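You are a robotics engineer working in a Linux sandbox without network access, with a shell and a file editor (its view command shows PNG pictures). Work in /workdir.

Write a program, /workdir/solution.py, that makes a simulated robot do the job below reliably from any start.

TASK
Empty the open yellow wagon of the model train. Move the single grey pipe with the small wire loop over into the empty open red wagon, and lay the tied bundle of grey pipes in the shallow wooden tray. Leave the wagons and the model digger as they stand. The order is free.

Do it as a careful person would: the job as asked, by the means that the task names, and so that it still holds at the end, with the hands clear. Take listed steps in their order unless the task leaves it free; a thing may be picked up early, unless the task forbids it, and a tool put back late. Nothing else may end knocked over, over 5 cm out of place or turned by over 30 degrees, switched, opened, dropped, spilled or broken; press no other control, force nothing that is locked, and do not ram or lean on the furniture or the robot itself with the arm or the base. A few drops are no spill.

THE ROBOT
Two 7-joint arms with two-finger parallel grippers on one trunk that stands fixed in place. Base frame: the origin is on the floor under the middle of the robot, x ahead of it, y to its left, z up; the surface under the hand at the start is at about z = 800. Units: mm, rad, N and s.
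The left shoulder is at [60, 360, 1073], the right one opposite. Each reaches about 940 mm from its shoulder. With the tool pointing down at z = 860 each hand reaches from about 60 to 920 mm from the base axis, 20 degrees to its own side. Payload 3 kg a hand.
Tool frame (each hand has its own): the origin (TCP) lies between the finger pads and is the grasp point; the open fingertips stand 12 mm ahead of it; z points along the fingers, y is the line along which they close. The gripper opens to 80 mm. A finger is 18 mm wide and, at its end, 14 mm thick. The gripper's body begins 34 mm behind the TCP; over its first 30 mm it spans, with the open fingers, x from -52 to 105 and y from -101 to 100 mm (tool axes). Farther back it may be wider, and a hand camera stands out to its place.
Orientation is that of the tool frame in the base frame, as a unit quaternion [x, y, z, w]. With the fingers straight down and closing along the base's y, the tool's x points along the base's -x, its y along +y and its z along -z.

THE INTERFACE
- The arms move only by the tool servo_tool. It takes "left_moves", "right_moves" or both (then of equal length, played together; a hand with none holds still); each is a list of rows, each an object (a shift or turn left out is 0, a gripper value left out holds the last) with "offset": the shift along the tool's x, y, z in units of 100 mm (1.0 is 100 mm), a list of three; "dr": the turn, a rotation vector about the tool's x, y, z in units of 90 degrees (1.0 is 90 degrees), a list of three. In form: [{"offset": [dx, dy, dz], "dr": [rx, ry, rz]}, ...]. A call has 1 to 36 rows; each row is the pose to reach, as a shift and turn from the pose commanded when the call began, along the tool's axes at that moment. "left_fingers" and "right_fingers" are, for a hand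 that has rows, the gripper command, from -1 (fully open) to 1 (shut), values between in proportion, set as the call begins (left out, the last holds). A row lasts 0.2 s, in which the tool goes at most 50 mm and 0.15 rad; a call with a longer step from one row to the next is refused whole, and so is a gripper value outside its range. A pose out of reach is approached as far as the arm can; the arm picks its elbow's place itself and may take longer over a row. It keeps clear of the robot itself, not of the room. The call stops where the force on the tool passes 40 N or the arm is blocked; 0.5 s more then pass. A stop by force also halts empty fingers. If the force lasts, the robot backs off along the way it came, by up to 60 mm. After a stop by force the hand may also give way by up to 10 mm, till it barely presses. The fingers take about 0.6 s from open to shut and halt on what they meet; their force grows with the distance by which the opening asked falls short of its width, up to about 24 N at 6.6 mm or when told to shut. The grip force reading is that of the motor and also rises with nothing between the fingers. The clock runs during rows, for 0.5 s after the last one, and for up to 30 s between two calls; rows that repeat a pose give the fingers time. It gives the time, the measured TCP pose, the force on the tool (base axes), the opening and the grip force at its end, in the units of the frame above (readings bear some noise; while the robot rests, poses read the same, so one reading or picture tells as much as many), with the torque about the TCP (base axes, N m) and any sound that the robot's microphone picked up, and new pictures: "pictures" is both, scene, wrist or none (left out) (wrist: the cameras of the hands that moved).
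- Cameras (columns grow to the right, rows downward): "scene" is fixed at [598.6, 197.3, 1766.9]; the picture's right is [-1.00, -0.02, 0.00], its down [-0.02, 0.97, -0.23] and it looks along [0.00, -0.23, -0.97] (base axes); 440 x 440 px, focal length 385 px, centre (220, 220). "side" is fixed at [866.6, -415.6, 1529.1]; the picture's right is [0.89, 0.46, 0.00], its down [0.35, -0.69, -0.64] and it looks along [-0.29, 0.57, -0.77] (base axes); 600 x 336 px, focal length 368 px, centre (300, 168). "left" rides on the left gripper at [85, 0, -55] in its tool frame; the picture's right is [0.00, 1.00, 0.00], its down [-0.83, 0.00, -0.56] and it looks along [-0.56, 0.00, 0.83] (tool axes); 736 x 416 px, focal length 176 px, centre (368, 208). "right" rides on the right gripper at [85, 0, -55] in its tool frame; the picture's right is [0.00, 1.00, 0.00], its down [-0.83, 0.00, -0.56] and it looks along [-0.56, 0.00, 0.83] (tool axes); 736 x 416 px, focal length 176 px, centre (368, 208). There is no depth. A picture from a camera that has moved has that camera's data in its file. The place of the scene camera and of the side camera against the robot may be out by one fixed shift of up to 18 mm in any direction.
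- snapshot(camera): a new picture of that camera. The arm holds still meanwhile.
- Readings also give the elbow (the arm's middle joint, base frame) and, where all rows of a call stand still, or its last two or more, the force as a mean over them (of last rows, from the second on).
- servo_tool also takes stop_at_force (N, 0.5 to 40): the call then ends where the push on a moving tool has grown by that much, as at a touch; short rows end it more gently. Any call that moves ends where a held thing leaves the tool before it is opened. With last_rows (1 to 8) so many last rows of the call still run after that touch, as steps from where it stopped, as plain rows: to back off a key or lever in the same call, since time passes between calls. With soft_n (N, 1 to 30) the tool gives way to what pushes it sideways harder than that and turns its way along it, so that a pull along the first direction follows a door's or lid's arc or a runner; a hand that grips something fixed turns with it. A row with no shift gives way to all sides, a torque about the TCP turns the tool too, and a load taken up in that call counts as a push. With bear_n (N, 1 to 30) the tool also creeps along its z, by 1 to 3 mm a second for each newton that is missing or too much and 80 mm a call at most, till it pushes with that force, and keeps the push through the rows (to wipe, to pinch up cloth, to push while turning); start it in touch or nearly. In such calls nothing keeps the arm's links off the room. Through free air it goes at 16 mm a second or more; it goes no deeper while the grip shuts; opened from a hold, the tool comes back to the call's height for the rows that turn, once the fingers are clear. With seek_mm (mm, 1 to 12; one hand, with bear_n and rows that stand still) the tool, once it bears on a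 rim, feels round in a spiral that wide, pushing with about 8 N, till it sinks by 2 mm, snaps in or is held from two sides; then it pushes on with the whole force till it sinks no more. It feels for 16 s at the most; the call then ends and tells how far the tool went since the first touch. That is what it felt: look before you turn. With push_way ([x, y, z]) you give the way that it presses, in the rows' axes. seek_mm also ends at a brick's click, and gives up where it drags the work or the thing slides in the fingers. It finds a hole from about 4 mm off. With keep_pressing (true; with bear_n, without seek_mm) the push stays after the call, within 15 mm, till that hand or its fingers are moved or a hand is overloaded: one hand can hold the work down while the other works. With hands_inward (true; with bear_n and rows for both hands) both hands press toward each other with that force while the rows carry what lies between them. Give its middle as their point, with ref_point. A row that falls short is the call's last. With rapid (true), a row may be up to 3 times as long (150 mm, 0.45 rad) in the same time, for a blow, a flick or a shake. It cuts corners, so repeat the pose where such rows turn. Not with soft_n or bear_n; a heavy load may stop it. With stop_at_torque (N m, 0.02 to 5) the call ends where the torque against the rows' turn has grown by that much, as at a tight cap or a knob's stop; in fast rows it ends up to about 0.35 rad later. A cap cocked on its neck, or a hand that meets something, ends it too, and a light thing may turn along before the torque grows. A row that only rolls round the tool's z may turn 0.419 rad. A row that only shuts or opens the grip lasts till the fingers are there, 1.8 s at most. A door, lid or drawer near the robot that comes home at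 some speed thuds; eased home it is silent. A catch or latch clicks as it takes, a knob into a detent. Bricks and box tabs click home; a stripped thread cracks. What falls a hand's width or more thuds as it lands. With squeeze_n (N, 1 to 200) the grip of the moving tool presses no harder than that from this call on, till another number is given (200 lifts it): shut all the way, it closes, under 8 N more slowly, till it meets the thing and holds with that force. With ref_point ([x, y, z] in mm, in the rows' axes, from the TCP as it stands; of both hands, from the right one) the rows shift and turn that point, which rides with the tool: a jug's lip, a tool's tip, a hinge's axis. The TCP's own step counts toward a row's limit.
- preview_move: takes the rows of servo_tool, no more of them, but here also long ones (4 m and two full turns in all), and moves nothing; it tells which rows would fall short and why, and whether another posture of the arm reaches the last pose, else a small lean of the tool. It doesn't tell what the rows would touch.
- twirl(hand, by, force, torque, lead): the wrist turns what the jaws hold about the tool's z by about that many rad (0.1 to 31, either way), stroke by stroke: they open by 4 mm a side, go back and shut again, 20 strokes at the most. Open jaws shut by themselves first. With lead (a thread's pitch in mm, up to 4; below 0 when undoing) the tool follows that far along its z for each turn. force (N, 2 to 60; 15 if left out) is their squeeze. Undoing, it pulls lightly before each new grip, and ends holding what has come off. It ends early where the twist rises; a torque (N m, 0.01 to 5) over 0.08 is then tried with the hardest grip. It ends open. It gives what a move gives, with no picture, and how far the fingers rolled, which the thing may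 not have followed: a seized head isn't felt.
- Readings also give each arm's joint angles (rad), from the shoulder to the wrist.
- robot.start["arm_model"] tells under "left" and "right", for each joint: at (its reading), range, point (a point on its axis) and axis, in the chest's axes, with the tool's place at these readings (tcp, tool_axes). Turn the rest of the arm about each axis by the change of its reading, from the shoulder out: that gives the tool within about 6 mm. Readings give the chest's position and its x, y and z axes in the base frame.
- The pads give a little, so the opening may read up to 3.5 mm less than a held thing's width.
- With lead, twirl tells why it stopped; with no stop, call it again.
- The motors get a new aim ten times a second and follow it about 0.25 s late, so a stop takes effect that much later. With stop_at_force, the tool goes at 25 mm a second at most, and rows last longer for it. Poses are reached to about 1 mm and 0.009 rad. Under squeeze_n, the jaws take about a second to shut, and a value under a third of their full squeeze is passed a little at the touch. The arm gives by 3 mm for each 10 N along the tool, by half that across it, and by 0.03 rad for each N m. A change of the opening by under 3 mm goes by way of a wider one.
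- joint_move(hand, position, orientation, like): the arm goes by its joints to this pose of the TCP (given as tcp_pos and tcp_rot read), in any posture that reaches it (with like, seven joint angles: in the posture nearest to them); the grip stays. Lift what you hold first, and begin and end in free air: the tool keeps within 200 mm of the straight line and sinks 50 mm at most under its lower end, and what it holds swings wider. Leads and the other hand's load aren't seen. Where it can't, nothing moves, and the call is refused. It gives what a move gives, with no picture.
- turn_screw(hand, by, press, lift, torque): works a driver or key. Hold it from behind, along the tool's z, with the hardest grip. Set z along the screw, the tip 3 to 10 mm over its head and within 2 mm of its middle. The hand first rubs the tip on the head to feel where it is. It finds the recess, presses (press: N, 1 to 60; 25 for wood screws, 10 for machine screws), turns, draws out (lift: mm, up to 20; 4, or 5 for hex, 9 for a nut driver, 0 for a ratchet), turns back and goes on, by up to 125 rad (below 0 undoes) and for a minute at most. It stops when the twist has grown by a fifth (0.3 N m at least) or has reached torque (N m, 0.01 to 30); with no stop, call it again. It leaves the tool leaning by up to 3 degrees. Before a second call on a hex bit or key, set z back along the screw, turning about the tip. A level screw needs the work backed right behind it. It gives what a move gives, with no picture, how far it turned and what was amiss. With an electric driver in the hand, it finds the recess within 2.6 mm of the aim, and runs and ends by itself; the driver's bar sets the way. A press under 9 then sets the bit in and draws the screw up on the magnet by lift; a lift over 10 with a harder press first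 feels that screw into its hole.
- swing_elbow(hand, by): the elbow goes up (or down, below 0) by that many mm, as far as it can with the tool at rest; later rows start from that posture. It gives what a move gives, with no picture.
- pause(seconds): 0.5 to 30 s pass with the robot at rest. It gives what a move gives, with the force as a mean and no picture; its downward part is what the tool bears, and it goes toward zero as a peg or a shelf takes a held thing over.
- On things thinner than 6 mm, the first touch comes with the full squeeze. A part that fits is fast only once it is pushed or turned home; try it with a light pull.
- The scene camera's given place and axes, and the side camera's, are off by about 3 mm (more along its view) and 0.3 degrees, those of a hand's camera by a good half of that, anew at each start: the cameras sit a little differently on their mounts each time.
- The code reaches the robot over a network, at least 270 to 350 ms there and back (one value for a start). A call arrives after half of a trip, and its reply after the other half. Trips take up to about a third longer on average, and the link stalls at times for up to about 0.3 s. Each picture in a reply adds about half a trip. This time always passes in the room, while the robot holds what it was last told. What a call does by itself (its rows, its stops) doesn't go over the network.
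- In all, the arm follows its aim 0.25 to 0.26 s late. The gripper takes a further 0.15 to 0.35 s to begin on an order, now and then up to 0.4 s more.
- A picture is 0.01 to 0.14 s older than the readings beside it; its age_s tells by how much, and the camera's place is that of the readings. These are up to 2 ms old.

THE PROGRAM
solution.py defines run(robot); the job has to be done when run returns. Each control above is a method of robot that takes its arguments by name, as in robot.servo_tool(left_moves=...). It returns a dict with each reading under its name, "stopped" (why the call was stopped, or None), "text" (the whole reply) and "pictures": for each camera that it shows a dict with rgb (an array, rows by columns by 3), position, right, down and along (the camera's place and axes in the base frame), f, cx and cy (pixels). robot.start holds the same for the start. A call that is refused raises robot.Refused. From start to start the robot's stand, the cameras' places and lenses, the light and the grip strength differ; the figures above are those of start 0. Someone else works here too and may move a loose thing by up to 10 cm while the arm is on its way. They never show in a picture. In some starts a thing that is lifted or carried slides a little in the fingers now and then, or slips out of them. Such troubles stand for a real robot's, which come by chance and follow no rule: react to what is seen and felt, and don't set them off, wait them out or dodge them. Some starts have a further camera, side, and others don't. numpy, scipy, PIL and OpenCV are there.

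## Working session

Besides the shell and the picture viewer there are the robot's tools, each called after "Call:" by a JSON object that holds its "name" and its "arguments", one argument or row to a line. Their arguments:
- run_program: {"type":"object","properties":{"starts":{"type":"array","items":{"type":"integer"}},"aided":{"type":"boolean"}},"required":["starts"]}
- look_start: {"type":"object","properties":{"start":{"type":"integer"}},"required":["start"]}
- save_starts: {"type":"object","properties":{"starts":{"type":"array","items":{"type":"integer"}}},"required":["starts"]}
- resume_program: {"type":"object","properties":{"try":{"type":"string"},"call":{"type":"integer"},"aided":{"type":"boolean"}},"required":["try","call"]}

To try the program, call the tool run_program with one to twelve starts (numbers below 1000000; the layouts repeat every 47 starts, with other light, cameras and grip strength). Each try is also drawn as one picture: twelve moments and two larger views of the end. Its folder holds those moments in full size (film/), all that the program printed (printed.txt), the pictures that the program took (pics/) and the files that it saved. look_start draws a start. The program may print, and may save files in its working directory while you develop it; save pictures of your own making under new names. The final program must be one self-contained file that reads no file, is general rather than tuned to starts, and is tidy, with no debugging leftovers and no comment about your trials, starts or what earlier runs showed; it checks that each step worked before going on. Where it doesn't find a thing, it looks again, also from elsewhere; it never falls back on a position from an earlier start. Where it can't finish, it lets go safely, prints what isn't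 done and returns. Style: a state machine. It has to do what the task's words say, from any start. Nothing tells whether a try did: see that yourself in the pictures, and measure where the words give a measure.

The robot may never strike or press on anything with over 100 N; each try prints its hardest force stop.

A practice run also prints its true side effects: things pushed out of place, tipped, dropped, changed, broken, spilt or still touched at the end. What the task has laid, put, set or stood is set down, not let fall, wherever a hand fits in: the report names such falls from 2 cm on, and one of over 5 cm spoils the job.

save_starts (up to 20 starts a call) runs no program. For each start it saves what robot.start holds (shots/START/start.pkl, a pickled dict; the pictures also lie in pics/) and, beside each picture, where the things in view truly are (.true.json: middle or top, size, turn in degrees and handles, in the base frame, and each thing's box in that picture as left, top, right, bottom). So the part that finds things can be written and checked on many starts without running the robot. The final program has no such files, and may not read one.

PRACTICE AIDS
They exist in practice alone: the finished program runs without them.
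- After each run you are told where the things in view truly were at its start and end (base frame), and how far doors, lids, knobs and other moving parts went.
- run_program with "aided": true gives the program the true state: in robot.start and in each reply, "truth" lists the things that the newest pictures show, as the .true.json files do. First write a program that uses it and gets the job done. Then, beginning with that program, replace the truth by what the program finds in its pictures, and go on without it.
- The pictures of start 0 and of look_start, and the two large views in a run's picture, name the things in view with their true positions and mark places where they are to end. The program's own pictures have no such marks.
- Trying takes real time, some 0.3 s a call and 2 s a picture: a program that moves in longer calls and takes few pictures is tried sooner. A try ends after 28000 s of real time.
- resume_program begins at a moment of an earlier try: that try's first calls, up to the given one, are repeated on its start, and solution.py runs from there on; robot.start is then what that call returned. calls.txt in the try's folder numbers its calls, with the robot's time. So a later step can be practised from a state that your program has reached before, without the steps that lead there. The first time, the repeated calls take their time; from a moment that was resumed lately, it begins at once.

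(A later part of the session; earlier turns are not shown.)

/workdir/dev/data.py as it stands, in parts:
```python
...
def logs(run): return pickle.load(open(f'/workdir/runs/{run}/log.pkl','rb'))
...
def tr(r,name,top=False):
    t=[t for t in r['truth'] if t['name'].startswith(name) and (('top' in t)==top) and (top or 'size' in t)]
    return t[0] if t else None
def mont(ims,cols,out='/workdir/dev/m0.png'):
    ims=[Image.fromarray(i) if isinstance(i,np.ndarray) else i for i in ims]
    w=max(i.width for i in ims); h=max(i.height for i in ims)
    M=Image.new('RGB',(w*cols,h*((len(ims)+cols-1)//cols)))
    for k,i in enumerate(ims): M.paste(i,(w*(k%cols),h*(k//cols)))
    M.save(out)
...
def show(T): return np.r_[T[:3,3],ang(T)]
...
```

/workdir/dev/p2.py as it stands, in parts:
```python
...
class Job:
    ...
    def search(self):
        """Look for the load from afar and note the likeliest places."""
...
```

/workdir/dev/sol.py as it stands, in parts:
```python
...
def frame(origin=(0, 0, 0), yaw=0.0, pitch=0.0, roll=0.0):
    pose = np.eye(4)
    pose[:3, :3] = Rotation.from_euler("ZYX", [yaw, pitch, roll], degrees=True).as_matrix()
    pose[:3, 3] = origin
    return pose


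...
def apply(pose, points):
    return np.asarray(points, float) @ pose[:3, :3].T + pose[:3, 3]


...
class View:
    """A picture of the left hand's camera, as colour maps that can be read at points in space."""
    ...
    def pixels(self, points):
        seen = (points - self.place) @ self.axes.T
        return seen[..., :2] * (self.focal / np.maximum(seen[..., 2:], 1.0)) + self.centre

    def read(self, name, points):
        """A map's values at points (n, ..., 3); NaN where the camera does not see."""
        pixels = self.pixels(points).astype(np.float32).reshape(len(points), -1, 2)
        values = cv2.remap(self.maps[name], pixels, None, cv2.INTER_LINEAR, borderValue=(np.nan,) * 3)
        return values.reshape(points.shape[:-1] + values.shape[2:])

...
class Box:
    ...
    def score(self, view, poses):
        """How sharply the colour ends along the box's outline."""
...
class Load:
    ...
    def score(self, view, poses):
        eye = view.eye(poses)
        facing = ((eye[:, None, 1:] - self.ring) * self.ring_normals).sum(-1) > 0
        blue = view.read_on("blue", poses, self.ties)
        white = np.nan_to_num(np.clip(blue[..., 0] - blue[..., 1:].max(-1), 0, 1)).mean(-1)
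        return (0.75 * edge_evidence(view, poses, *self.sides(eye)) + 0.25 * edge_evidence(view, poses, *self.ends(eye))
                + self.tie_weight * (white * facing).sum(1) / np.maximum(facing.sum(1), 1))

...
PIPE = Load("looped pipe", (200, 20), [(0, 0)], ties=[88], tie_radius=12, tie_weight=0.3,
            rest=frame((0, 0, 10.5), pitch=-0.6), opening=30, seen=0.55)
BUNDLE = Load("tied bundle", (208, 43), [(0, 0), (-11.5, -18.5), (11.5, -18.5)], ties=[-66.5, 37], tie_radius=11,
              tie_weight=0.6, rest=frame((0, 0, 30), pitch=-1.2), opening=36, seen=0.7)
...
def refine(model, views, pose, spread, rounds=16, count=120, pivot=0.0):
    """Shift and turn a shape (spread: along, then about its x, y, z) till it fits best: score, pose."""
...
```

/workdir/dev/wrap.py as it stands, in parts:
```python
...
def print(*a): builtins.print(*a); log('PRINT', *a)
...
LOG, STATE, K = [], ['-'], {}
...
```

```bash
cd /workdir; sed -n 431,1000p dev/p2.py; cat dev/wrap.py; cat dev/data.py; cat dev/summ.py
```

```text
            print(f"Not found: {self.load.name}")
            return self.withdraw
        views = [self.look_from_station(self.searches + k) for k in (0, 1)]
        self.searches += 1
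        centre = np.mean([self.scene.poses[box][:3, 3] for box in BOXES], axis=0)
        for _, pose in self.fits(views, centre, 420, 4):
            if len(self.guesses) < 2 and all(norm(pose[:2, 3] - other[:2, 3]) > 80 for other in self.guesses):
                self.guesses.append(pose)
        return self.locate

    def approach(self):
        """Hover over the load and see that it still lies as measured."""
        if self.grasps[self.load] >= MOST_GRASPS:
            return self.withdraw
        self.grasps[self.load] += 1
        self.open += [load for load in self.goals if load not in self.open]
        self.grasp = plan_grasp(self.scene, self.load, self.goal, self.avoid)
        if self.grasp is None:
            print(f"No room for the hand at the {self.load.name}.")
            return self.scan if self.surveys < 3 else self.withdraw
        self.travel(self.grasp.way[0], self.load.opening)
        return self.grip if self.unmoved() else self.choose

    def unmoved(self):
        known = self.scene.poses[self.load]
        score, pose = refine(self.load, [self.arm.look()], known, (6, 4, 0, 0, 0, 1.5))
        return score > 0.8 * self.load.seen and (np.abs(apply(inv(known), pose[:3, 3])[:2]) < (10, 3)).all()

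    def grip(self):
        """Sink round the pipe, feeling for anything in the way, and shut the fingers."""
        arrived = all(self.arm.ease(pose) for pose in self.grasp.way[1:])
        if arrived or norm(self.arm.pose[:3, 3] - self.grasp.way[-1][:3, 3]) < 3:
            self.arm.set_opening(0)
        if not self.arm.holding:
            self.avoid.append(self.grasp.along)
            raise Trouble(f"the fingers did not get round the {self.load.name}")
        self.avoid, self.hold = [], self.grasp.hold
        self.plan_way()
        return self.carry

    def plan_way(self):
        spot = toward_camera(self.scene.poses[self.goal]) @ self.grasp.spot
        self.route = plan_carry(self.scene, self.load, self.arm.pose @ inv(self.hold), spot, self.grasp)

    def carry(self):
        """Carry the load a short leg, then check that it is still held and how it hangs."""
        tools = [carrying_pose(self.load, pose, ground, self.hold) for pose, ground in self.route[:3]]
        lifting = tools[0][2, 3] - self.arm.pose[2, 3] > 20
        tools = tools[:1] if lifting else tools
        del self.route[:len(tools)]
        done = self.arm.move(tools, step=8 if lifting else 25)
        view = self.arm.look()
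        self.scene.poses[self.load] = held = self.arm.pose @ inv(self.grasp.hold)
        if not self.arm.holding:
            raise Trouble(f"the {self.load.name} slipped out of the fingers")
        if not done:
            raise Trouble(f"the hand was stopped while it carried the {self.load.name}")
        if self.load.round:
            pivot = frame((self.grasp.along, 0, 0))
            self.hold = pivot @ frame(pitch=sag(view, held, self.grasp.along)) @ inv(pivot) @ self.grasp.hold
        if not self.route and self.track(self.goal, [view], gain=1):
            self.plan_way()
        return self.carry if self.route else self.lower

    def lower(self):
        """Set the load down by touch."""
        down = toward_camera(self.scene.poses[self.goal]) @ self.grasp.spot @ self.grasp.hold
        if self.arm.move([shifted(down, (0, 0, 14))], step=10, stop_at_force=2.5):
            self.arm.move([shifted(down, (0, 0, -14))], step=2.5, stop_at_force=2.5)
        self.scene.poses[self.load] = self.arm.pose @ inv(self.grasp.hold)
        self.let_go()
        return self.choose

    def let_go(self):
        self.arm.set_opening(PIPE.opening)
        self.arm.move([self.arm.pose @ frame((0, 0, -55))], step=12)

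    def stand_loop_up(self):
        """Roll the pipe under the shut fingertips till its loop points up again."""
        self.rollings += 1
        self.grasp = plan_grasp(self.scene, PIPE, RED, [])
        pose = self.scene.poses[PIPE]
        way = pose[:3, 1] * RADIUS * np.radians(self.roll)
        if self.grasp is None or abs(apply(inv(self.scene.poses[RED]), pose[:3, 3] + way)[1]) > RED.inside[1] - 14:
            return self.approach
        lean = angles(self.grasp.hold)[1]
        touch = toward_camera(pose) @ hand_down((self.grasp.along, 0, RADIUS + tip_depth(lean)), 0, lean)
        touch = shifted(touch, -way / 2)
        self.travel(shifted(touch, (0, 0, HOVER - 15)), 0)
        self.arm.move([shifted(touch, (0, 0, 6))], step=10, stop_at_force=2)
        if not self.arm.move([shifted(touch, (0, 0, -5))], step=1.5, stop_at_force=1.5):
            self.arm.move([shifted(self.arm.pose, 2 * way)], step=2, bear_n=4, push_way=(-self.arm.pose[2, :3]).tolist())
        self.arm.go([self.arm.pose @ frame((0, 0, -25))], step=10)
        return self.choose

    def recover(self):
        """Put down whatever is held, free the hand, and begin again with a fresh look."""
        if self.arm.holding:
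            self.arm.move([shifted(self.arm.pose, (0, 0, TABLE - self.arm.pose[2, 3]))], step=5, stop_at_force=2.5)
            self.let_go()
        elif self.arm.pose[2, 3] < TABLE + 120:
            self.arm.move([self.arm.pose @ frame((0, 0, -35))], step=12)
        if self.troubles >= MOST_TROUBLES:
            return self.withdraw
        return self.choose if self.surveys else self.park

    def withdraw(self):
        """End with the hand clear of everything."""
        if self.surveys:
            self.travel(hand_down((*STATIONS[0], HIGH), 180))


def run(robot):
    Job(robot).run()


# ================================================================ DEV WRAPPER
import builtins, pickle, time as _time, traceback
_out = open('out.txt', 'w')
def log(*a): builtins.print(*a, file=_out, flush=True)
def print(*a): builtins.print(*a); log('PRINT', *a)
np.set_printoptions(precision=1, suppress=True, linewidth=200)
def _show(T): return np.r_[T[:3, 3], angles(T)]
LOG, STATE, K = [], ['-'], {}
class Spy:
    def __init__(s, robot): s.r = robot; s.start = robot.start; s.Refused = robot.Refused; s.n = 0
    def note(s, r, what):
        s.n += 1
        log(f"  {s.n} {what} t{r['time']} {_show(tool_pose(r))} o{r['left_opening']} g{r['left_finger_force']} F{r['left_ft_force']}", (r['stopped'] or '')[:110])
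        for t in r.get('truth') or []:
            if 'size' in t and 'centre' in t:
                n = t['name']
                if n in K and (norm(np.array(K[n]['centre']) - t['centre']) > 1.5 or abs(K[n]['tilt'] - t['tilt']) > 1) or (n not in K and ('pipe' in n or n.endswith('wagon'))):
                    log('      TRUTH', n, t['centre'], t['yaw'], t['tilt'])
                K[n] = t
        return r
    def servo_tool(s, **k):
        r = s.note(s.r.servo_tool(**k), 'look' if 'pictures' in k else 'move' + ('G' if 'stop_at_force' in k else ''))
        if 'pictures' in k: r['tag'] = STATE[0]; r['n'] = s.n; LOG.append(r)
        return r
def _traced(name):
    f = getattr(Job, name)
    def g(self, *a):
        STATE[0] = name; log(name.upper(), self.load.name if self.load else ''); t = _time.process_time()
        r = f(self, *a)
        if name in ('survey', 'choose', 'locate', 'lower'): log('   KNOWN', *[f'{k.name[:3]}{_show(v)[[0,1,3] if k in BOXES else slice(6)]}' for k, v in self.scene.poses.items()])
        if name == 'approach' and self.grasp: log('   GRASP', _show(self.grasp.hold), 'spot', self.grasp.spot[:2, 3], 'way', *[w[:3, 3] for w in self.grasp.way])
        if name == 'scan': log('   CLOUD', len(self.scene.cloud)); np.save('cloud.npy', self.scene.cloud)
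        return r
    setattr(Job, name, g)
for _n in 'park survey scan choose locate search approach grip carry lower stand_loop_up recover withdraw'.split(): _traced(_n)
def _logged(name, fmt):
    f = globals()[name]
    def g(*a, **k):
        r = f(*a, **k); log('   ', name, fmt(r, a)); return r
    globals()[name] = g
_logged('find_load', lambda r, a: f'{_show(r[0][1])} ' + ' '.join(f'{s:.2f}' for s, p in r))
_logged('find_box', lambda r, a: f'{a[0].colour} {_show(r[0][1])[[0, 1, 3]]} ' + ' '.join(f'{s:.2f}' for s, p in r))
_logged('sag', lambda r, a: r)
_logged('loop_roll', lambda r, a: r)
def run(robot):
    try:
        job = Job(Spy(robot))
        if 'prelude' in globals(): prelude(job)
        job.run()
    except Exception:
        log(traceback.format_exc()); raise
    finally:
        pickle.dump(LOG, open('log.pkl', 'wb'))
import sys,pickle; sys.path.insert(0,'/workdir/dev')
import numpy as np
from PIL import Image, ImageDraw
np.set_printoptions(precision=1,suppress=True,linewidth=200)
def logs(run): return pickle.load(open(f'/workdir/runs/{run}/log.pkl','rb'))
R6=[f'006_start{s}' for s in (2,3,4,5,7,8,10,11,13,14,15,16)]
def tr(r,name,top=False):
    t=[t for t in r['truth'] if t['name'].startswith(name) and (('top' in t)==top) and (top or 'size' in t)]
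    return t[0] if t else None
def mont(ims,cols,out='/workdir/dev/m0.png'):
    ims=[Image.fromarray(i) if isinstance(i,np.ndarray) else i for i in ims]
    w=max(i.width for i in ims); h=max(i.height for i in ims)
    M=Image.new('RGB',(w*cols,h*((len(ims)+cols-1)//cols)))
    for k,i in enumerate(ims): M.paste(i,(w*(k%cols),h*(k//cols)))
    M.save(out)
from scipy.spatial.transform import Rotation
def ang(T): return Rotation.from_matrix(T[:3,:3]).as_euler('ZYX',degrees=True)
def show(T): return np.r_[T[:3,3],ang(T)]
def by(L,tag,k=0): return [r for r in L if r['tag']==tag][k]
import sys,glob,re,itertools
ab=dict(PARK='',SURVEY='Su',SCAN='Sc',CHOOSE='',LOCATE='L',SEARCH='SEARCH',APPROACH='A',GRIP='G',CARRY='c',LOWER='D',STAND_LOOP_UP='ROLL',RECOVER='REC',WITHDRAW='W')
for d in sorted(glob.glob(f'/workdir/runs/{sys.argv[1]}_start*'),key=lambda d:int(d.split('start')[1])):
    T=open(d+'/out.txt').read().split('\n'); seq=[]; extra=[]; last=None
    for l in T:
        w=l.split(' ')
        if w[0] in ab:
            if len(w)>2 and w[0]=='LOCATE' and w[2]!=last: last=w[2]; seq.append('|'+last[0]+':')
            seq.append(ab[w[0]])
        if 'GRASP' in l: extra.append(re.sub(r'\s+',' ',l.split('way')[0].replace('GRASP','').replace('spot','')).replace('.','').replace('180','').strip() if 0 else re.sub(r'\s+',' ',l.split('way')[0][9:]).replace('. ',' ').replace('.]',']').replace('[ ','['))
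    s=''.join(k+(str(n) if n>1 else '')+' ' for k,n in ((k,len(list(g))) for k,g in itertools.groupby(x for x in seq if x)))
    f=lambda key,rx: ' '.join(re.search(rx,l).group(1) for l in T if key in l)
    print(d.split('/')[-1],s)
    print('    load',f('find_load',r'\] (-?[\d.]+)'),'| roll',f('loop_roll',r'roll (\S+)'),'| sag',max([float(x) for x in f(' sag ',r'sag (\S+)').split()] or [0]),'| cloud',f('CLOUD',r'(\d+)'),'|',*[e for e in dict.fromkeys(extra) if e.strip() not in ('[0 0 6 0 0 180] spot [0 0]','[78 0 6 0 14 180] spot [11 8]')])
```

```bash
cd /workdir; grep -v "move" runs/015_start7/out.txt | sed -n 1,200p | cut -c1-220 | awk '/LOCATE looped/{f=1} f' | head -90
```

```text
LOCATE looped pipe
  64 look t120.6 [ 784.1  176.   986.1   89.7    0.  -179.7] o80.0 g0.1 F[-0.6, -0.3, -1.0] 
  66 look t124.7 [707.1 174.8 987.7  89.2  -0.1 179.8] o80.0 g0.1 F[0.3, 0.2, 0.5] 
    find_box yellow [746.1 175.6 -90.1] 0.57 0.27
    find_load [763.5 194.2 861.  -89.9  -0.7  -0. ] 1.16 1.16 1.16 1.10 1.10 1.10
   KNOWN yel[746.1 175.5 -90.1] red[ 743.1 -127.2  -90.3] woo[ 501.3 -148.7  -89.8] tie[ 501.4 -148.9  833.   -89.8   -1.2    0. ] loo[763.5 194.2 862.5 -89.9  -0.6   0. ]
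APPROACH looped pipe
  68 look t138.2 [ 761.7  272.   911.6   90.1   14.8 -180. ] o30.3 g0.1 F[0.2, 0.7, 1.0] 
   GRASP [ 78.   0.   6.   0.  14. 180.] spot [11.  8.] way [763.3 272.7 912.7] [763.3 272.4 886.1] [763.3 272.4 878.1] [747.3 272.3 878.1] [751.3 272.2 867.7]
CHOOSE looped pipe
   KNOWN yel[746.1 175.5 -90.1] red[ 743.1 -127.2  -90.3] woo[ 501.3 -148.7  -89.8] tie[ 501.4 -148.9  833.   -89.8   -1.2    0. ] loo[763.5 194.2 862.5 -89.9  -0.6   0. ]
LOCATE looped pipe
  70 look t141.2 [ 786.   194.7  998.3   90.3    0.2 -180. ] o79.9 g0.0 F[-0.1, -0.5, 0.7] 
  72 look t143.8 [ 727.1  194.3  998.2   90.3   -0.2 -179.9] o79.9 g0.1 F[0.3, -0.3, 0.5] 
    find_box yellow [745.9 177.5 -90.7] 0.48 0.24
    find_load [763.3 194.2 860.  -89.8  -1.8  -0. ] 1.15 1.15 1.15 1.15 1.09 1.09
   KNOWN yel[746.  177.4 -90.5] red[ 743.1 -127.2  -90.3] woo[ 501.3 -148.7  -89.8] tie[ 501.4 -148.9  833.   -89.8   -1.2    0. ] loo[763.3 194.2 862.5 -89.8  -0.6   0. ]
APPROACH looped pipe
  74 look t156.6 [763.6 272.1 911.4  89.9  14.5 179.9] o30.3 g0.1 F[0.1, -0.5, 0.3] 
   GRASP [ 78.   0.   6.   0.  14. 180.] spot [11.  8.] way [763.  272.8 912.7] [763.  272.5 886.1] [763.  272.4 878.1] [751.  272.3 878.1] [755.  272.3 867.7]
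CHOOSE looped pipe
   KNOWN yel[746.  177.4 -90.5] red[ 743.1 -127.2  -90.3] woo[ 501.3 -148.7  -89.8] tie[ 501.4 -148.9  833.   -89.8   -1.2    0. ] loo[763.3 194.2 862.5 -89.8  -0.6   0. ]
LOCATE looped pipe
  76 look t159.7 [ 786.   194.3  997.3   90.3    0.1 -179.9] o79.9 g0.0 F[0.2, 0.8, 0.6] 
  78 look t162.4 [ 726.2  194.6  997.5   90.3    0.1 -179.9] o79.9 g0.1 F[0.1, -0.1, 0.3] 
    find_box yellow [746.4 176.1 -89.7] 0.50 0.24
    find_load [763.5 194.2 860.3 -89.8  -1.6  -0. ] 1.14 1.14 1.14 1.09 1.09 1.09
   KNOWN yel[746.4 176.1 -89.7] red[ 743.1 -127.2  -90.3] woo[ 501.3 -148.7  -89.8] tie[ 501.4 -148.9  833.   -89.8   -1.2    0. ] loo[763.5 194.2 862.5 -89.8  -0.6   0. ]
APPROACH looped pipe
  80 look t180.2 [762.9 272.8 914.2  90.3  14.6 179.9] o30.0 g0.1 F[-1.0, 0.3, -0.2] 
   GRASP [ 78.   0.   6.   0.  14. 180.] spot [11.  8.] way [763.2 272.7 912.7] [763.2 272.4 886.1] [763.2 272.3 878.1] [747.2 272.3 878.1] [751.2 272.2 867.7]
CHOOSE looped pipe
   KNOWN yel[746.4 176.1 -89.7] red[ 743.1 -127.2  -90.3] woo[ 501.3 -148.7  -89.8] tie[ 501.4 -148.9  833.   -89.8   -1.2    0. ] loo[763.5 194.2 862.5 -89.8  -0.6   0. ]
LOCATE looped pipe
  82 look t183.7 [785.6 195.4 996.7  90.    0.  179.8] o80.0 g0.0 F[-0.1, 0.0, -1.1] 
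  84 look t186.3 [ 725.5  193.2  996.5   90.     0.  -180. ] o80.0 g0.1 F[0.8, -1.0, -0.1] 
    find_box yellow [747.2 175.9 -89.2] 0.48 0.23
    find_load [763.5 194.1 860.5 -89.9  -1.7   0. ] 1.15 1.15 1.15 1.09 1.09 1.09
   KNOWN yel[747.2 175.8 -89.3] red[ 743.1 -127.2  -90.3] woo[ 501.3 -148.7  -89.8] tie[ 501.4 -148.9  833.   -89.8   -1.2    0. ] loo[763.5 194.1 862.5 -89.9  -0.6   0. ]
APPROACH looped pipe
  86 look t205.5 [ 763.7  273.2  912.3   90.3   14.6 -179.8] o29.6 g0.1 F[-0.1, -0.1, -0.5] 
   GRASP [ 78.   0.   6.   0.  14. 180.] spot [11.  8.] way [763.3 272.6 912.7] [763.3 272.4 886.1] [763.3 272.3 878.1] [747.3 272.2 878.1] [751.3 272.1 867.7]
CHOOSE looped pipe
   KNOWN yel[747.2 175.8 -89.3] red[ 743.1 -127.2  -90.3] woo[ 501.3 -148.7  -89.8] tie[ 501.4 -148.9  833.   -89.8   -1.2    0. ] loo[763.5 194.1 862.5 -89.9  -0.6   0. ]
LOCATE looped pipe
  88 look t208.6 [ 786.4  193.8  997.6   90.1    0.2 -180. ] o79.7 g0.1 F[-0.2, -0.1, -0.4] 
  90 look t211.2 [725.2 192.6 997.7  90.2  -0.2 179.8] o79.7 g0.1 F[-0.3, 0.1, 0.1] 
    find_box yellow [746.  175.8 -90.3] 0.48 0.24
    find_load [763.5 194.1 860.1 -89.9  -1.7  -0. ] 1.16 1.16 1.16 1.10 1.10 1.10
   KNOWN yel[745.9 175.8 -90.2] red[ 743.1 -127.2  -90.3] woo[ 501.3 -148.7  -89.8] tie[ 501.4 -148.9  833.   -89.8   -1.2    0. ] loo[763.5 194.1 862.5 -89.9  -0.6   0. ]
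APPROACH looped pipe
  92 look t229.9 [ 763.   273.   913.    90.1   14.3 -179.7] o30.1 g0.0 F[0.6, 0.6, -0.2] 
   GRASP [ 78.   0.   6.   0.  14. 180.] spot [11.  8.] way [763.3 272.7 912.7] [763.3 272.4 886.1] [763.3 272.3 878.1] [747.3 272.3 878.1] [751.3 272.2 867.7]
CHOOSE looped pipe
   KNOWN yel[745.9 175.8 -90.2] red[ 743.1 -127.2  -90.3] woo[ 501.3 -148.7  -89.8] tie[ 501.4 -148.9  833.   -89.8   -1.2    0. ] loo[763.5 194.1 862.5 -89.9  -0.6   0. ]
LOCATE looped pipe
  94 look t233.4 [785.8 195.2 995.9  90.5   0.1 179.9] o80.0 g0.0 F[0.3, -0.2, -0.1] 
  96 look t236.2 [726.4 195.6 998.5  90.    0.2 180. ] o80.0 g0.2 F[0.3, -0.4, -0.1] 
    find_box yellow [746.7 176.  -89.5] 0.50 0.23
    find_load [763.4 194.  860.1 -89.9  -1.8   0. ] 1.14 1.14 1.14 1.14 1.09 1.09
   KNOWN yel[746.7 176.1 -89.5] red[ 743.1 -127.2  -90.3] woo[ 501.3 -148.7  -89.8] tie[ 501.4 -148.9  833.   -89.8   -1.2    0. ] loo[763.4 194.  862.5 -89.9  -0.6   0. ]
APPROACH looped pipe
  98 look t252.8 [764.2 271.7 915.4  90.   14.6 179.8] o29.8 g0.0 F[-0.4, 0.3, 0.3] 
   GRASP [ 78.   0.   6.   0.  14. 180.] spot [11.  8.] way [763.3 272.6 912.7] [763.3 272.3 886.1] [763.3 272.2 878.1] [747.3 272.2 878.1] [751.3 272.1 867.7]
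GRIP looped pipe
      TRUTH pipe with the small wire loop [758.0, 194.0, 871.0] -86.0 0
      TRUTH pipe with the small wire loop [750.0, 195.0, 871.0] -91.0 0
CARRY looped pipe
      TRUTH pipe with the small wire loop [750.0, 195.0, 905.0] -91.0 0
  110 look t271.0 [750.4 271.8 901.5  90.1  14.6 179.8] o19.9 g25.1 F[-0.7, 0.9, -0.3] 
    sag 0.75
CARRY looped pipe
      TRUTH pipe with the small wire loop [747.0, 155.0, 913.0] -91.0 5
  112 look t273.8 [ 747.9  231.9  903.3   90.    19.3 -179.9] o20.2 g25.0 F[0.6, 0.8, -0.5] 
    sag 0.5
CARRY looped pipe
      TRUTH pipe with the small wire loop [743.0, 96.0, 908.0] -90.0 1
  114 look t276.6 [ 742.8  173.   902.3   90.1   18.6 -179.9] o20.2 g24.8 F[0.3, -0.1, 0.2] 
    sag 2.5
CARRY looped pipe
      TRUTH pipe with the small wire loop [735.0, 36.0, 911.0] -90.0 4
  116 look t279.4 [735.9 113.1 902.2  89.5  21.2 179.7] o20.2 g25.1 F[1.3, -0.4, -0.1] 
    sag 2.75
CARRY looped pipe
      TRUTH pipe with the small wire loop [737.0, -29.0, 908.0] -90.0 2
  118 look t282.1 [737.2  48.8 902.   89.8  19.4 180. ] o20.2 g24.9 F[0.4, 0.4, 0.0] 
    sag 3.5
CARRY looped pipe
      TRUTH pipe with the small wire loop [735.0, -95.0, 905.0] -90.0 1
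  120 look t284.9 [ 735.2  -17.1  900.3   89.8   18.2 -179.9] o20.2 g24.8 F[-1.0, 0.1, 0.1] 
```

```bash
cd /workdir; cut -c1-200 runs/015_start11/out.txt | awk '/LOCATE looped/{f=1} f' | head -130; cat dev/dump.py; cat dev/t9.py dev/t11.py dev/t12.py dev/t14.py
```

```text
LOCATE looped pipe
  77 move t152.6 [ 687.5  176.4  987.3   89.7    0.1 -179.8] o80.0 g0.1 F[1.0, 0.4, 0.1] 
  78 look t153.7 [ 687.5  176.1  987.2   89.6    0.1 -179.8] o80.0 g0.0 F[-0.3, -0.1, 0.5] 
  79 move t155.6 [606.7 177.4 986.6  89.7  -0.  179.8] o80.0 g0.0 F[0.4, 0.0, 0.2] 
  80 look t156.7 [607.  177.3 986.5  89.7  -0.  179.8] o80.0 g0.0 F[0.0, -0.1, -0.3] 
    find_box yellow [646.1 175.9 -89.7] 0.64 0.31
    find_load [663.8 193.8 863.3 -89.9  -1.2   0. ] 1.22 1.22 1.22 1.13 1.13 1.13
   KNOWN yel[646.1 175.9 -89.7] red[ 646.4 -129.7  -90.5] woo[ 402.  -150.4  -90.2] tie[ 402.3 -149.2  833.   -89.6   -1.2    0. ] loo[663.8 193.8 862.5 -89.9  -0.6   0. ]
APPROACH looped pipe
  81 move t179.2 [663.3 269.6 918.4  88.8  14.3 174. ] o30.5 g0.0 F[0.7, -0.2, -0.5] 
      TRUTH pipe with the small wire loop [663.0, 164.0, 871.0] -90.0 0
      TRUTH yellow wagon [644.0, 176.0, 840.0] -90.0 0
  82 look t180.3 [663.2 269.6 918.5  88.8  14.3 174. ] o30.5 g0.0 F[-0.4, -0.2, 0.0] 
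   GRASP [ 78.    0.8   7.5  -1.5  13.9 173.8] spot [11.  8.] way [662.9 272.4 914.1] [662.9 272.1 886.1] [662.9 272.  878.1] [642.9 271.9 878.1] [646.9 271.8 869.1]
CHOOSE looped pipe
   KNOWN yel[646.1 175.9 -89.7] red[ 646.4 -129.7  -90.5] woo[ 402.  -150.4  -90.2] tie[ 402.3 -149.2  833.   -89.6   -1.2    0. ] loo[663.8 193.8 862.5 -89.9  -0.6   0. ]
LOCATE looped pipe
  83 move t182.4 [686.3 195.2 996.3  90.2  -0.1 179.9] o80.0 g0.0 F[0.0, 0.7, -0.1] 
  84 look t183.5 [686.3 195.5 996.2  90.3   0.  179.8] o80.0 g0.0 F[0.6, 0.8, -0.8] 
  85 move t185.2 [623.6 195.1 995.4  89.8   0.2 180. ] o80.0 g0.2 F[0.8, -1.1, -1.2] 
  86 look t186.3 [623.7 195.  995.4  89.8   0.2 180. ] o80.0 g0.0 F[0.7, 0.1, -0.1] 
    find_box yellow [646.8 175.  -90. ] 0.57 0.26
    find_load [664.4 161.6 861.6 -89.7  -1.3  -0. ] 1.16 1.16 1.16 1.07 1.07 1.07
   KNOWN yel[646.8 175.1 -90. ] red[ 646.4 -129.7  -90.5] woo[ 402.  -150.4  -90.2] tie[ 402.3 -149.2  833.   -89.6   -1.2    0. ] loo[664.4 161.6 862.5 -89.7  -0.6   0. ]
APPROACH looped pipe
  87 move t218.2 [664.9 239.7 912.   89.1  14.5 173.9] o30.5 g0.0 F[-0.4, 0.6, -0.2] 
  88 look t219.3 [665.1 239.5 912.   89.1  14.5 173.9] o30.5 g0.0 F[-1.0, 0.7, 0.5] 
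   GRASP [ 78.    0.8   7.5  -1.5  13.9 173.8] spot [11.  8.] way [663.2 240.1 914.1] [663.2 239.8 886.1] [663.2 239.8 878.1] [635.2 239.6 878.1] [639.2 239.5 869.1]
GRIP looped pipe
  89 moveG t221.8 [663.5 241.4 887.1  88.7  14.7 173.9] o30.5 g0.0 F[-0.6, 0.1, -1.1] 
  90 moveG t223.2 [663.5 240.5 887.3  88.7  14.6 173.9] o30.5 g0.0 F[-0.4, -0.1, 0.8] 
  91 moveG t224.5 [662.6 239.5 887.5  88.9  14.3 173.6] o30.5 g0.0 F[-0.2, 0.0, -1.1] 
  92 moveG t225.9 [663.1 240.2 877.8  88.9  14.3 173.6] o30.5 g0.2 F[0.4, 0.0, 0.1] 
  93 moveG t228.1 [635.9 239.5 879.7  88.7  14.4 173.9] o30.5 g0.0 F[-0.1, 0.4, -0.2] 
      TRUTH pipe with the small wire loop [654.0, 164.0, 871.0] -83.0 0
  94 moveG t229.5 [635.3 240.1 878.4  89.1  14.7 173.9] o30.5 g0.1 F[0.1, 0.2, 0.4] 
  95 moveG t231.1 [639.7 239.7 868.5  88.6  14.7 173.8] o30.5 g0.0 F[-0.6, -0.3, 1.0] stopped in row 3 (left hand): the force on the tool changed by as much as was asked; the commanded pose now li
  96 move t233.2 [639.7 239.7 868.5  88.6  14.7 173.8] o18.8 g42.9 F[0.0, 0.6, 1.1] 
      TRUTH pipe with the small wire loop [642.0, 164.0, 872.0] -90.0 7
CARRY looped pipe
  97 move t235.4 [639.5 240.  902.9  88.6  14.7 173.8] o18.9 g43.5 F[-0.5, -0.1, 0.6] 
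      TRUTH pipe with the small wire loop [642.0, 164.0, 904.0] -90.0 9
  98 look t236.5 [639.5 240.  902.8  88.6  14.7 173.8] o18.9 g43.1 F[-0.4, -0.1, -0.2] 
    sag 1.0
CARRY looped pipe
  99 move t238.4 [640.  195.3 904.1  88.5  19.5 173.7] o18.7 g43.2 F[-0.4, -0.3, -0.6] 
      TRUTH pipe with the small wire loop [642.0, 120.0, 912.0] -90.0 10
  100 look t239.5 [640.1 195.2 903.9  88.5  19.5 173.7] o18.7 g43.0 F[0.2, 0.2, 0.0] 
    sag 1.0
CARRY looped pipe
  101 move t241.4 [640.6 132.9 905.1  87.9  19.5 173.7] o19.1 g42.9 F[0.3, 0.1, -0.1] 
      TRUTH pipe with the small wire loop [642.0, 57.0, 913.0] -90.0 10
  102 look t242.5 [640.6 133.1 905.1  88.   19.5 173.7] o19.1 g43.1 F[-0.6, 0.1, -1.1] 
    sag 19.5
CARRY looped pipe
  103 move t244.6 [636.8 111.7 927.3  87.9  37.7 173.3] o19.1 g42.8 F[-0.4, 0.9, -0.5] 
      TRUTH pipe with the small wire loop [639.0, 42.0, 958.0] -90.0 24
  104 look t245.7 [636.8 111.7 927.3  87.9  37.6 173.3] o19.1 g43.7 F[-0.2, 0.4, 0.5] 
    sag 18.75
CARRY looped pipe
  105 move t247.6 [640.3  47.5 925.4  87.7  35.3 173. ] o19.1 g42.7 F[-0.4, -0.4, 0.3] 
      TRUTH pipe with the small wire loop [642.0, -23.0, 953.0] -90.0 21
  106 look t248.7 [640.3  47.8 925.4  87.7  35.3 173. ] o19.1 g42.9 F[-0.2, 0.1, 0.7] 
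    sag 18.75
CARRY looped pipe
  107 move t250.6 [638.6 -15.6 921.9  87.8  33.3 173.4] o19.1 g43.0 F[-1.0, -0.3, 0.7] 
      TRUTH pipe with the small wire loop [640.0, -87.0, 947.0] -90.0 20
  108 look t251.7 [638.7 -15.3 921.9  87.8  33.3 173.4] o19.1 g43.4 F[0.8, -0.8, 0.7] 
    sag 19.75
CARRY looped pipe
  109 move t253.2 [637.4 -39.  920.6  87.7  33.8 173.2] o19.1 g42.7 F[0.2, 0.6, -0.1] 
      TRUTH pipe with the small wire loop [639.0, -110.0, 947.0] -90.0 20
  110 look t254.3 [637.6 -38.7 920.6  87.7  33.8 173.4] o19.1 g43.5 F[-0.4, 0.4, -1.1] 
    sag 19.75
    find_box red [ 645.6 -133.5  -90.1] 0.59 0.59
LOWER looped pipe
  111 moveG t257.4 [639.  -40.7 884.9  88.   13.6 173.5] o19.1 g42.9 F[-0.3, 0.4, -0.7] 
      TRUTH pipe with the small wire loop [641.0, -117.0, 885.0] -90.0 9
  112 moveG t259.7 [637.7 -41.3 872.1  88.   14.1 173.5] o19.1 g42.6 F[-0.4, 0.0, -0.2] stopped in row 7 (left hand): the force on the tool changed by as much as was asked; the commanded pose now li
      TRUTH pipe with the small wire loop [639.0, -117.0, 873.0] -90.0 9
  113 move t262.0 [637.8 -40.9 872.1  88.   14.1 173.5] o30.1 g0.1 F[0.5, -0.4, 0.0] 
      TRUTH pipe with the small wire loop [636.0, -117.0, 871.0] -90.0 0
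  114 move t264.1 [632.5 -28.4 925.4  88.   14.1 173.5] o30.1 g0.1 F[-0.2, 0.1, -0.1] 
   KNOWN yel[646.8 175.1 -90. ] red[ 646.4 -129.7  -90.5] woo[ 402.  -150.4  -90.2] tie[ 402.3 -149.2  833.   -89.6   -1.2    0. ] loo[ 637.9 -119.3  864.9   89.5    0.2   -0.3]
CHOOSE looped pipe
   KNOWN yel[646.8 175.1 -90. ] red[ 646.4 -129.7  -90.5] woo[ 402.  -150.4  -90.2] tie[ 402.3 -149.2  833.   -89.6   -1.2    0. ] loo[ 637.9 -119.3  864.9   89.5    0.2   -0.3]
LOCATE looped pipe
  115 move t266.9 [ 676.5    1.3 1001.2   89.6   -0.2 -179.7] o80.2 g0.1 F[0.5, 0.7, -0.5] 
  116 look t268.1 [ 676.5    1.6 1001.2   89.6   -0.2 -179.8] o80.2 g0.0 F[-0.1, 0.2, 0.2] 
  117 move t271.6 [ 510.9 -120.9  997.7   89.5   -0.2 -179.8] o80.2 g0.1 F[0.4, 0.5, 0.3] 
  118 look t272.9 [ 511.  -121.   997.7   89.6   -0.2 -179.8] o80.2 g0.0 F[-1.0, -1.0, 0.1] 
    find_box red [ 646.2 -125.8  -89.8] 0.67 0.39
    find_load [ 636.5 -118.6  863.3  -89.8   -0.4    0. ] 1.02 0.93 0.93 0.93 0.82 0.82
    loop_roll 0
   KNOWN yel[646.8 175.1 -90. ] red[ 646.2 -125.7  -89.8] woo[ 402.  -150.4  -90.2] tie[ 402.3 -149.2  833.   -89.6   -1.2    0. ] loo[ 636.5 -118.6  862.5  -89.8   -0.6    0. ]
CHOOSE looped pipe
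   KNOWN yel[646.8 175.1 -90. ] red[ 646.2 -125.7  -89.8] woo[ 402.  -150.4  -90.2] tie[ 402.3 -149.2  833.   -89.6   -1.2    0. ] loo[ 636.5 -118.6  862.5  -89.8   -0.6    0. ]
LOCATE tied bundle
  119 move t278.4 [ 440.4 -148.8  969.8   90.2   -0.2  179.8] o80.2 g0.0 F[0.0, 0.7, -0.2] 
  120 look t279.5 [ 440.6 -148.7  969.5   90.2   -0.2  179.8] o80.2 g0.0 F[0.5, 0.4, 0.9] 
  121 move t281.3 [ 362.2 -151.4  968.    90.6    0.2 -179.9] o80.2 g0.1 F[0.3, 0.1, 0.4] 
  122 look t282.4 [ 362.5 -151.3  967.8   90.6    0.2 -179.8] o80.2 g0.1 F[-0.5, 0.1, 0.1] 
    find_box wood [ 401.9 -150.4  -89.8] 0.73 0.33
    find_load [ 402.4 -149.4  837.1  -89.7   -1.2    1.4] 1.21 1.21 1.21 1.01 0.79 0.78
   KNOWN yel[646.8 175.1 -90. ] red[ 646.2 -125.7  -89.8] woo[ 401.8 -150.4  -89.8] tie[ 402.4 -149.4  833.   -89.7   -1.2    0. ] loo[ 636.5 -118.6  862.5  -89.8   -0.6    0. ]
CHOOSE tied bundle
   KNOWN yel[646.8 175.1 -90. ] red[ 646.2 -125.7  -89.8] woo[ 401.8 -150.4  -89.8] tie[ 402.4 -149.4  833.   -89.7   -1.2    0. ] loo[ 636.5 -118.6  862.5  -89.8   -0.6    0. ]
WITHDRAW tied bundle
  123 move t291.4 [ 449.8  153.6 1101.5  180.     0.1  179.9] o80.2 g0.0 F[-0.3, 0.0, -0.7] 
import sys,pickle,numpy as np
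from PIL import Image, ImageDraw
def logs(run): return pickle.load(open(f'/workdir/runs/{run}/log.pkl','rb'))
if __name__=='__main__':
    run=sys.argv[1]; tags=sys.argv[2].split(','); sc=float(sys.argv[3]); cols=int(sys.argv[4])
    L=logs(run); ims=[]
    for r in L:
        if r['tag'] in tags:
            im=Image.fromarray(r['pictures']['left']['rgb']); im=im.resize((int(736*sc),int(416*sc)),Image.LANCZOS)
            ImageDraw.Draw(im).text((3,3),r['tag'],fill=(0,255,255)); ims.append(im)
    w,h=ims[0].size
    M=Image.new('RGB',(w*cols,h*((len(ims)+cols-1)//cols)))
    for k,i in enumerate(ims): M.paste(i,(w*(k%cols),h*(k//cols)))
    M.save('/workdir/dev/m0.png')
from data import *
from p1 import *
def sag(view, pose, pivot):
    pitches = np.arange(22, -5, -0.25)
    poses = np.array([pose @ frame((pivot, 0, 0), pitch=pitch) for pitch in pitches])
    top = np.array([[(88 - pivot, y, np.sqrt(RADIUS ** 2 - y * y)) for y in (-5, -2.5, 0, 2.5, 5)]])
    shade = np.log(view.read_on("rgb", poses, top))
    bend = np.abs(shade[6:] + shade[:-6] - 2 * shade[3:-3]).mean((1, 2))
    step = np.abs(shade[6:] - shade[:-6]).mean((1, 2))
    return pitches[3:-3],bend,step
for run in R6+['010_start8']:
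    L=logs(run); cal=View(logs('006_start'+run[9:])[0]).calibration
    for r in L:
        if r['tag'] in('Plift','Pcarry','Pover') and r['left_opening']>10:
            v=View(r,cal); t=tr(r,'pipe with')
            init=frame(v.tool[:3,3]+[0,-72,-5.5],-90)
            p,b,s=sag(v,init,-72)
            print(run,r['tag'],t['tilt'],np.round(np.array(t['centre'])-v.tool[:3,3]),p[np.argmax(~(b<0.08))],p[np.argmax(~(s<0.15))],p[np.argmax(~(s<0.2))],"bend before %.3f peak %.2f"%(b[:max(np.argmax(~(b<0.08))-6,1)].max(),np.nanmax(b[np.argmax(~(b<0.08)):][:8])),"step before %.2f"%s[:max(np.argmax(~(b<0.08))-6,1)].max())
from data import *
from p1 import *
for run in R6:
    L=logs(run); cal=View(L[0]).calibration; out=run[9:].ljust(3)
    for i,r in enumerate(L):
        if r['tag'] in('BC','PC'):
            m=PIPE if r['tag']=='PC' else BUNDLE; name='tied' if m is BUNDLE else 'pipe with'
            V=[View(L[i-1],cal),View(L[i-2],cal)]
            c=np.array(tr(L[i-1],name)['centre'],float)
            s,T=find_load(m,V,c,60,1)[0]
            T=frame((*T[:2,3],852),angles(T)[0])@m.rest
            v=View(r,cal); s0,T0=refine(m,[v],T,(3,0.7,0,0,0,0.4),rounds=6); s1,T1=refine(m,[v],T,(10,10,0,0,0,3))
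            out+=f" {r['tag']} {s:.2f} at {m.score(v,T[None])[0]:.2f} near {s0:.2f} wide {s1:.2f} {show(inv(T)@T1)[[0,1,3]]} moved{np.array(tr(r,name)['centre'])-c}"
    print(out)
from data import *
from sol import *
import time
for run,(dx,dy) in (('011_start0',(0,0)),('013_start2',(-100,0))):
    L=logs(run); cal=View(L[0]).calibration; V=[View(r,cal) for r in L if r['tag'][0]=='T' or r['tag']=='scan'][:7]
    sc=Scene(); D=frame((dx,dy,0))
    sc.poses={YELLOW:D@frame((744,228,852),90),RED:D@frame((744,-76,852),90),TRAY:D@frame((500,-100,803),90)}
    t=time.time(); c=standing_things(V); sc.set_cloud(c); print(len(c),len(sc.cloud),time.time()-t)
    sc.set_load(BUNDLE,D@frame((727,233,883),-90,-1)); sc.set_load(PIPE,D@frame((762.5,245,861),-90,-.5))
    for load,goal in ((BUNDLE,TRAY),(PIPE,RED)):
        t=time.time(); g=plan_grasp(sc,load,goal,[]); print(load.name,time.time()-t,g.along,show(g.hold),show(g.spot))
        R=plan_carry(sc,load,g.way[-1]@inv(g.hold),toward_camera(sc.poses[goal])@g.spot,g); print(len(R))
    sc.set_load(PIPE,D@frame((736,-65,861),-90,-.5))
    t=time.time(); P=plan_looks(sc,sc.poses[PIPE]); print([show(p) for p in P],time.time()-t)
    t=time.time(); print([show(p) for p in plan_route(sc,P[0],P[1],80)],time.time()-t)
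    t=time.time(); print([show(p) for p in plan_route(sc,D@hand_down((736,26,921),90,14),P[0],80)],time.time()-t)
    print([show(p) for p in plan_looks(sc,D@frame((762,245,862),90))])
from data import *
from sol import *
run=sys.argv[1]
L=logs(run); cal=View(L[0]).calibration; V=[View(r,cal) for r in L if r['tag']=='scan'][:7]
c=standing_things(V); print(len(c)); print(L[5]['text'][:1500])
im=np.zeros((800,1100,3),np.uint8)
for p in c[np.argsort(c[:,2])]:
    col=cv2.applyColorMap(np.uint8([[np.clip((p[2]-860)/240*255,0,255)]]),cv2.COLORMAP_JET)[0,0][::-1].tolist()
    cv2.circle(im,(int(550-p[1]),int(1100-p[0])),2,col,-1)
for x in range(400,1100,100): cv2.putText(im,str(x),(2,1100-x),0,.4,(255,255,255))
for y in range(-500,600,100): cv2.putText(im,str(y),(550-y,790),0,.4,(255,255,255))
mont([im],1)
```

```bash
cd /workdir/dev; cat p1.py p2.py > sol.py; cat > t15.py <<'E'
from data import *
from sol import *
import re
for run in sys.argv[1:]:
    L=logs(run); cal=View(L[0]).calibration
    T=open(f'/workdir/runs/{run}/out.txt').read().split('\n')
    known=None; K={}
    for l in T:
        if 'KNOWN' in l: known=l
        m=re.match(r'\s+(\d+) look',l)
        if m: K[int(m.group(1))]=known
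        if l.startswith('APPROACH'): pass
    ims=[]
    for i,r in enumerate(L):
        if r['tag']=='approach':
            v=View(r,cal); m=PIPE if r['left_opening']<33 else BUNDLE
            kn=np.array(re.search(('loo' if m is PIPE else 'tie')+r'\[([^\]]*)\]',K[r['n']]).group(1).split(),float)
            kn=frame(kn[:3],*kn[3:])
            s,p=refine(m,[v],kn,(6,4,0,0,0,1.5))
            t=tr(r,'pipe with' if m is PIPE else 'tied')
            print(run,r['n'],m.name,'%.2f at %.2f'%(s,m.score(v,kn[None])[0]),show(inv(kn)@p)[[0,1,3]],'known',kn[:3,3],'truth',t and t['centre'])
            im=r['pictures']['left']['rgb'].copy()
            for P,c in ((kn,(0,255,0)),(p,(255,0,255))):
                for q in v.pixels(apply(P,m.rims)): cv2.circle(im,tuple(q.round().astype(int)),1,c,-1)
            ims.append(im[60:400,200:540])
mont(ims[:8],4)
E
python t15.py 015_start{3,4,5,10,11,14,16} 014_start{0,2} 015_start7
```

```text
015_start3 27 tied bundle 1.22 at 1.16 [-0.5 -0.4  0. ] known [677.1 233.4 882. ] truth [677.0, 233.0, 872.0]
015_start3 66 looped pipe 1.05 at 0.98 [ 5.5 -0.2 -0.1] known [713.  243.7 862.5] truth [713.0, 245.0, 871.0]
015_start4 27 tied bundle 1.11 at 1.03 [2.3 0.  0.2] known [677.4 187.4 882. ] truth [677.0, 183.0, 872.0]
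015_start4 66 looped pipe 1.10 at 0.94 [ 7.4 -0.2  0.3] known [713.6 197.9 862.5] truth [713.0, 195.0, 871.0]
015_start5 27 tied bundle 1.18 at 1.16 [-0.4 -0.1  0.1] known [626.8 185.6 882. ] truth [627.0, 183.0, 872.0]
015_start5 68 looped pipe 1.07 at 1.00 [5.9 0.4 0.1] known [662.5 196.1 862.5] truth [663.0, 195.0, 871.0]
015_start10 27 tied bundle 1.19 at 1.11 [2.2 0.1 0.2] known [676.6 185.3 882. ] truth [677.0, 183.0, 872.0]
015_start10 68 looped pipe 1.04 at 0.92 [ 8. -0.  0.] known [711.3 195.7 862.5] truth [711.0, 195.0, 871.0]
015_start11 27 tied bundle 1.16 at 1.05 [ 2.7 -0.1  0.1] known [627.4 183.6 882. ] truth [627.0, 183.0, 872.0]
015_start11 41 tied bundle 1.14 at 1.06 [ 2.5 -0.4  0.1] known [627.3 184.4 882. ] truth [626.0, 184.0, 872.0]
015_start11 82 looped pipe 1.09 at 0.77 [49.9 -0.   0.3] known [663.8 193.8 862.5] truth [663.0, 164.0, 871.0]
015_start11 88 looped pipe 1.11 at 1.04 [ 1.8 -0.7 -0. ] known [664.4 161.6 862.5] truth [663.0, 164.0, 871.0]
015_start14 27 tied bundle 0.90 at 0.83 [ 0.6 -0.8 -0.1] known [626.9 229.6 882. ] truth [627.0, 233.0, 872.0]
015_start14 43 tied bundle 0.59 at 0.58 [-0.1  0.2 -0.1] known [531.9 158.5 831.5] truth [532.0, 163.0, 820.0]
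015_start14 78 looped pipe 0.90 at 0.86 [ 5.  -0.4 -0.4] known [663.1 240.2 862.5] truth [663.0, 245.0, 871.0]
015_start16 27 tied bundle 1.26 at 1.22 [-0.5 -0.2  0.1] known [677.2 183.8 882. ] truth [677.0, 183.0, 872.0]
015_start16 69 looped pipe 1.02 at 0.95 [ 6.3 -0.5 -0.1] known [714.1 194.1 862.5] truth [714.0, 195.0, 871.0]
014_start0 27 tied bundle 1.17 at 1.10 [2.2 0.1 0.1] known [727. 235. 882.] truth [727.0, 233.0, 872.0]
014_start0 70 looped pipe 1.06 at 0.97 [7.8 0.2 0.2] known [762.8 245.5 862.5] truth [763.0, 245.0, 871.0]
014_start2 27 tied bundle 1.25 at 1.20 [ 0.1 -0.5  0. ] known [627.3 233.6 882. ] truth [627.0, 233.0, 872.0]
014_start2 71 looped pipe 0.64 at -0.08 [  6.3 -30.1  -4.3] known [663.3 243.8 862.5] truth [634.0, 239.0, 871.0]
014_start2 77 looped pipe 0.87 at 0.86 [ 0.3 -0.2 -0.4] known [633.5 238.5 862.5] truth [634.0, 239.0, 871.0]
015_start7 27 tied bundle 1.17 at 1.13 [-0.4 -0.4  0.1] known [727.3 183.4 882. ] truth [727.0, 183.0, 872.0]
015_start7 68 looped pipe 0.95 at 0.86 [16.4 -0.   0.3] known [763.5 194.2 862.5] truth [763.0, 195.0, 871.0]
015_start7 74 looped pipe 0.97 at 0.85 [15.8 -0.5 -0. ] known [763.3 194.2 862.5] truth [763.0, 195.0, 871.0]
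015_start7 80 looped pipe 0.94 at 0.84 [15.4 -0.4  0.1] known [763.5 194.2 862.5] truth [763.0, 195.0, 871.0]
015_start7 86 looped pipe 0.98 at 0.87 [16.5 -0.7 -0.1] known [763.5 194.1 862.5] truth [763.0, 195.0, 871.0]
015_start7 92 looped pipe 0.99 at 0.87 [15.6 -0.6  0.1] known [763.5 194.1 862.5] truth [763.0, 195.0, 871.0]
015_start7 98 looped pipe 0.91 at 0.85 [6.5 0.  0.2] known [763.4 194.  862.5] truth [763.0, 195.0, 871.0]
```

```bash
cd /workdir/dev; sed -i 's/s,p=refine(m,\[v\],kn,(6,4,0,0,0,1.5))/s,p=refine(m,[v],kn,(6,4,0,0,0.7,1.5),pivot=apply(inv(kn),v.tool[:3,3])[0])/; s/show(inv(kn)@p)\[\[0,1,3\]\]/show(inv(kn)@p)/' t15.py; python t15.py 015_start{3,4,5,10,11,14,16} 014_start{0,2} 015_start7 | grep looped
```

```text
015_start3 66 looped pipe 1.10 at 0.98 [13.2 -0.2 -1.8  0.   1.3  0. ] known [713.  243.7 862.5] truth [713.0, 245.0, 871.0]
015_start4 66 looped pipe 1.10 at 0.94 [ 7.4 -0.3 -0.5  0.2  0.3  0. ] known [713.6 197.9 862.5] truth [713.0, 195.0, 871.0]
015_start5 68 looped pipe 1.13 at 1.00 [14.5  0.6 -2.3  0.3  1.7  0. ] known [662.5 196.1 862.5] truth [663.0, 195.0, 871.0]
015_start10 68 looped pipe 1.09 at 0.92 [16.5  0.4 -1.7  0.4  1.3  0. ] known [711.3 195.7 862.5] truth [711.0, 195.0, 871.0]
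015_start11 82 looped pipe 1.18 at 0.77 [50.8 -0.1 -2.2  0.3  1.7  0. ] known [663.8 193.8 862.5] truth [663.0, 164.0, 871.0]
015_start11 88 looped pipe 1.18 at 1.04 [15.4 -0.5 -1.8  0.3  1.3  0. ] known [664.4 161.6 862.5] truth [663.0, 164.0, 871.0]
015_start14 78 looped pipe 1.00 at 0.86 [ 4.7 -0.2 -2.6 -0.2  1.9 -0. ] known [663.1 240.2 862.5] truth [663.0, 245.0, 871.0]
015_start16 69 looped pipe 1.08 at 0.95 [ 7.  -0.4 -1.3 -0.   1.  -0. ] known [714.1 194.1 862.5] truth [714.0, 195.0, 871.0]
014_start0 70 looped pipe 1.14 at 0.97 [15.8  0.1 -1.8  0.2  1.3  0. ] known [762.8 245.5 862.5] truth [763.0, 245.0, 871.0]
014_start2 71 looped pipe 0.64 at -0.08 [  6.  -30.4  -0.6  -4.6   0.4  -0. ] known [663.3 243.8 862.5] truth [634.0, 239.0, 871.0]
014_start2 77 looped pipe 0.93 at 0.86 [15.   0.1 -2.2 -0.   1.7 -0. ] known [633.5 238.5 862.5] truth [634.0, 239.0, 871.0]
015_start7 68 looped pipe 1.05 at 0.86 [16.  -0.1 -2.5  0.2  1.9  0. ] known [763.5 194.2 862.5] truth [763.0, 195.0, 871.0]
015_start7 74 looped pipe 1.05 at 0.85 [15.8 -0.6 -2.4 -0.1  1.8 -0. ] known [763.3 194.2 862.5] truth [763.0, 195.0, 871.0]
015_start7 80 looped pipe 1.02 at 0.84 [15.  -0.5 -2.5  0.1  1.8  0. ] known [763.5 194.2 862.5] truth [763.0, 195.0, 871.0]
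015_start7 86 looped pipe 1.05 at 0.87 [16.1 -0.4 -2.5  0.1  1.9  0. ] known [763.5 194.1 862.5] truth [763.0, 195.0, 871.0]
015_start7 92 looped pipe 1.08 at 0.87 [15.4 -0.7 -2.4  0.1  1.8  0. ] known [763.5 194.1 862.5] truth [763.0, 195.0, 871.0]
015_start7 98 looped pipe 0.99 at 0.85 [14.4 -0.1 -2.4  0.   1.8  0. ] known [763.4 194.  862.5] truth [763.0, 195.0, 871.0]
```

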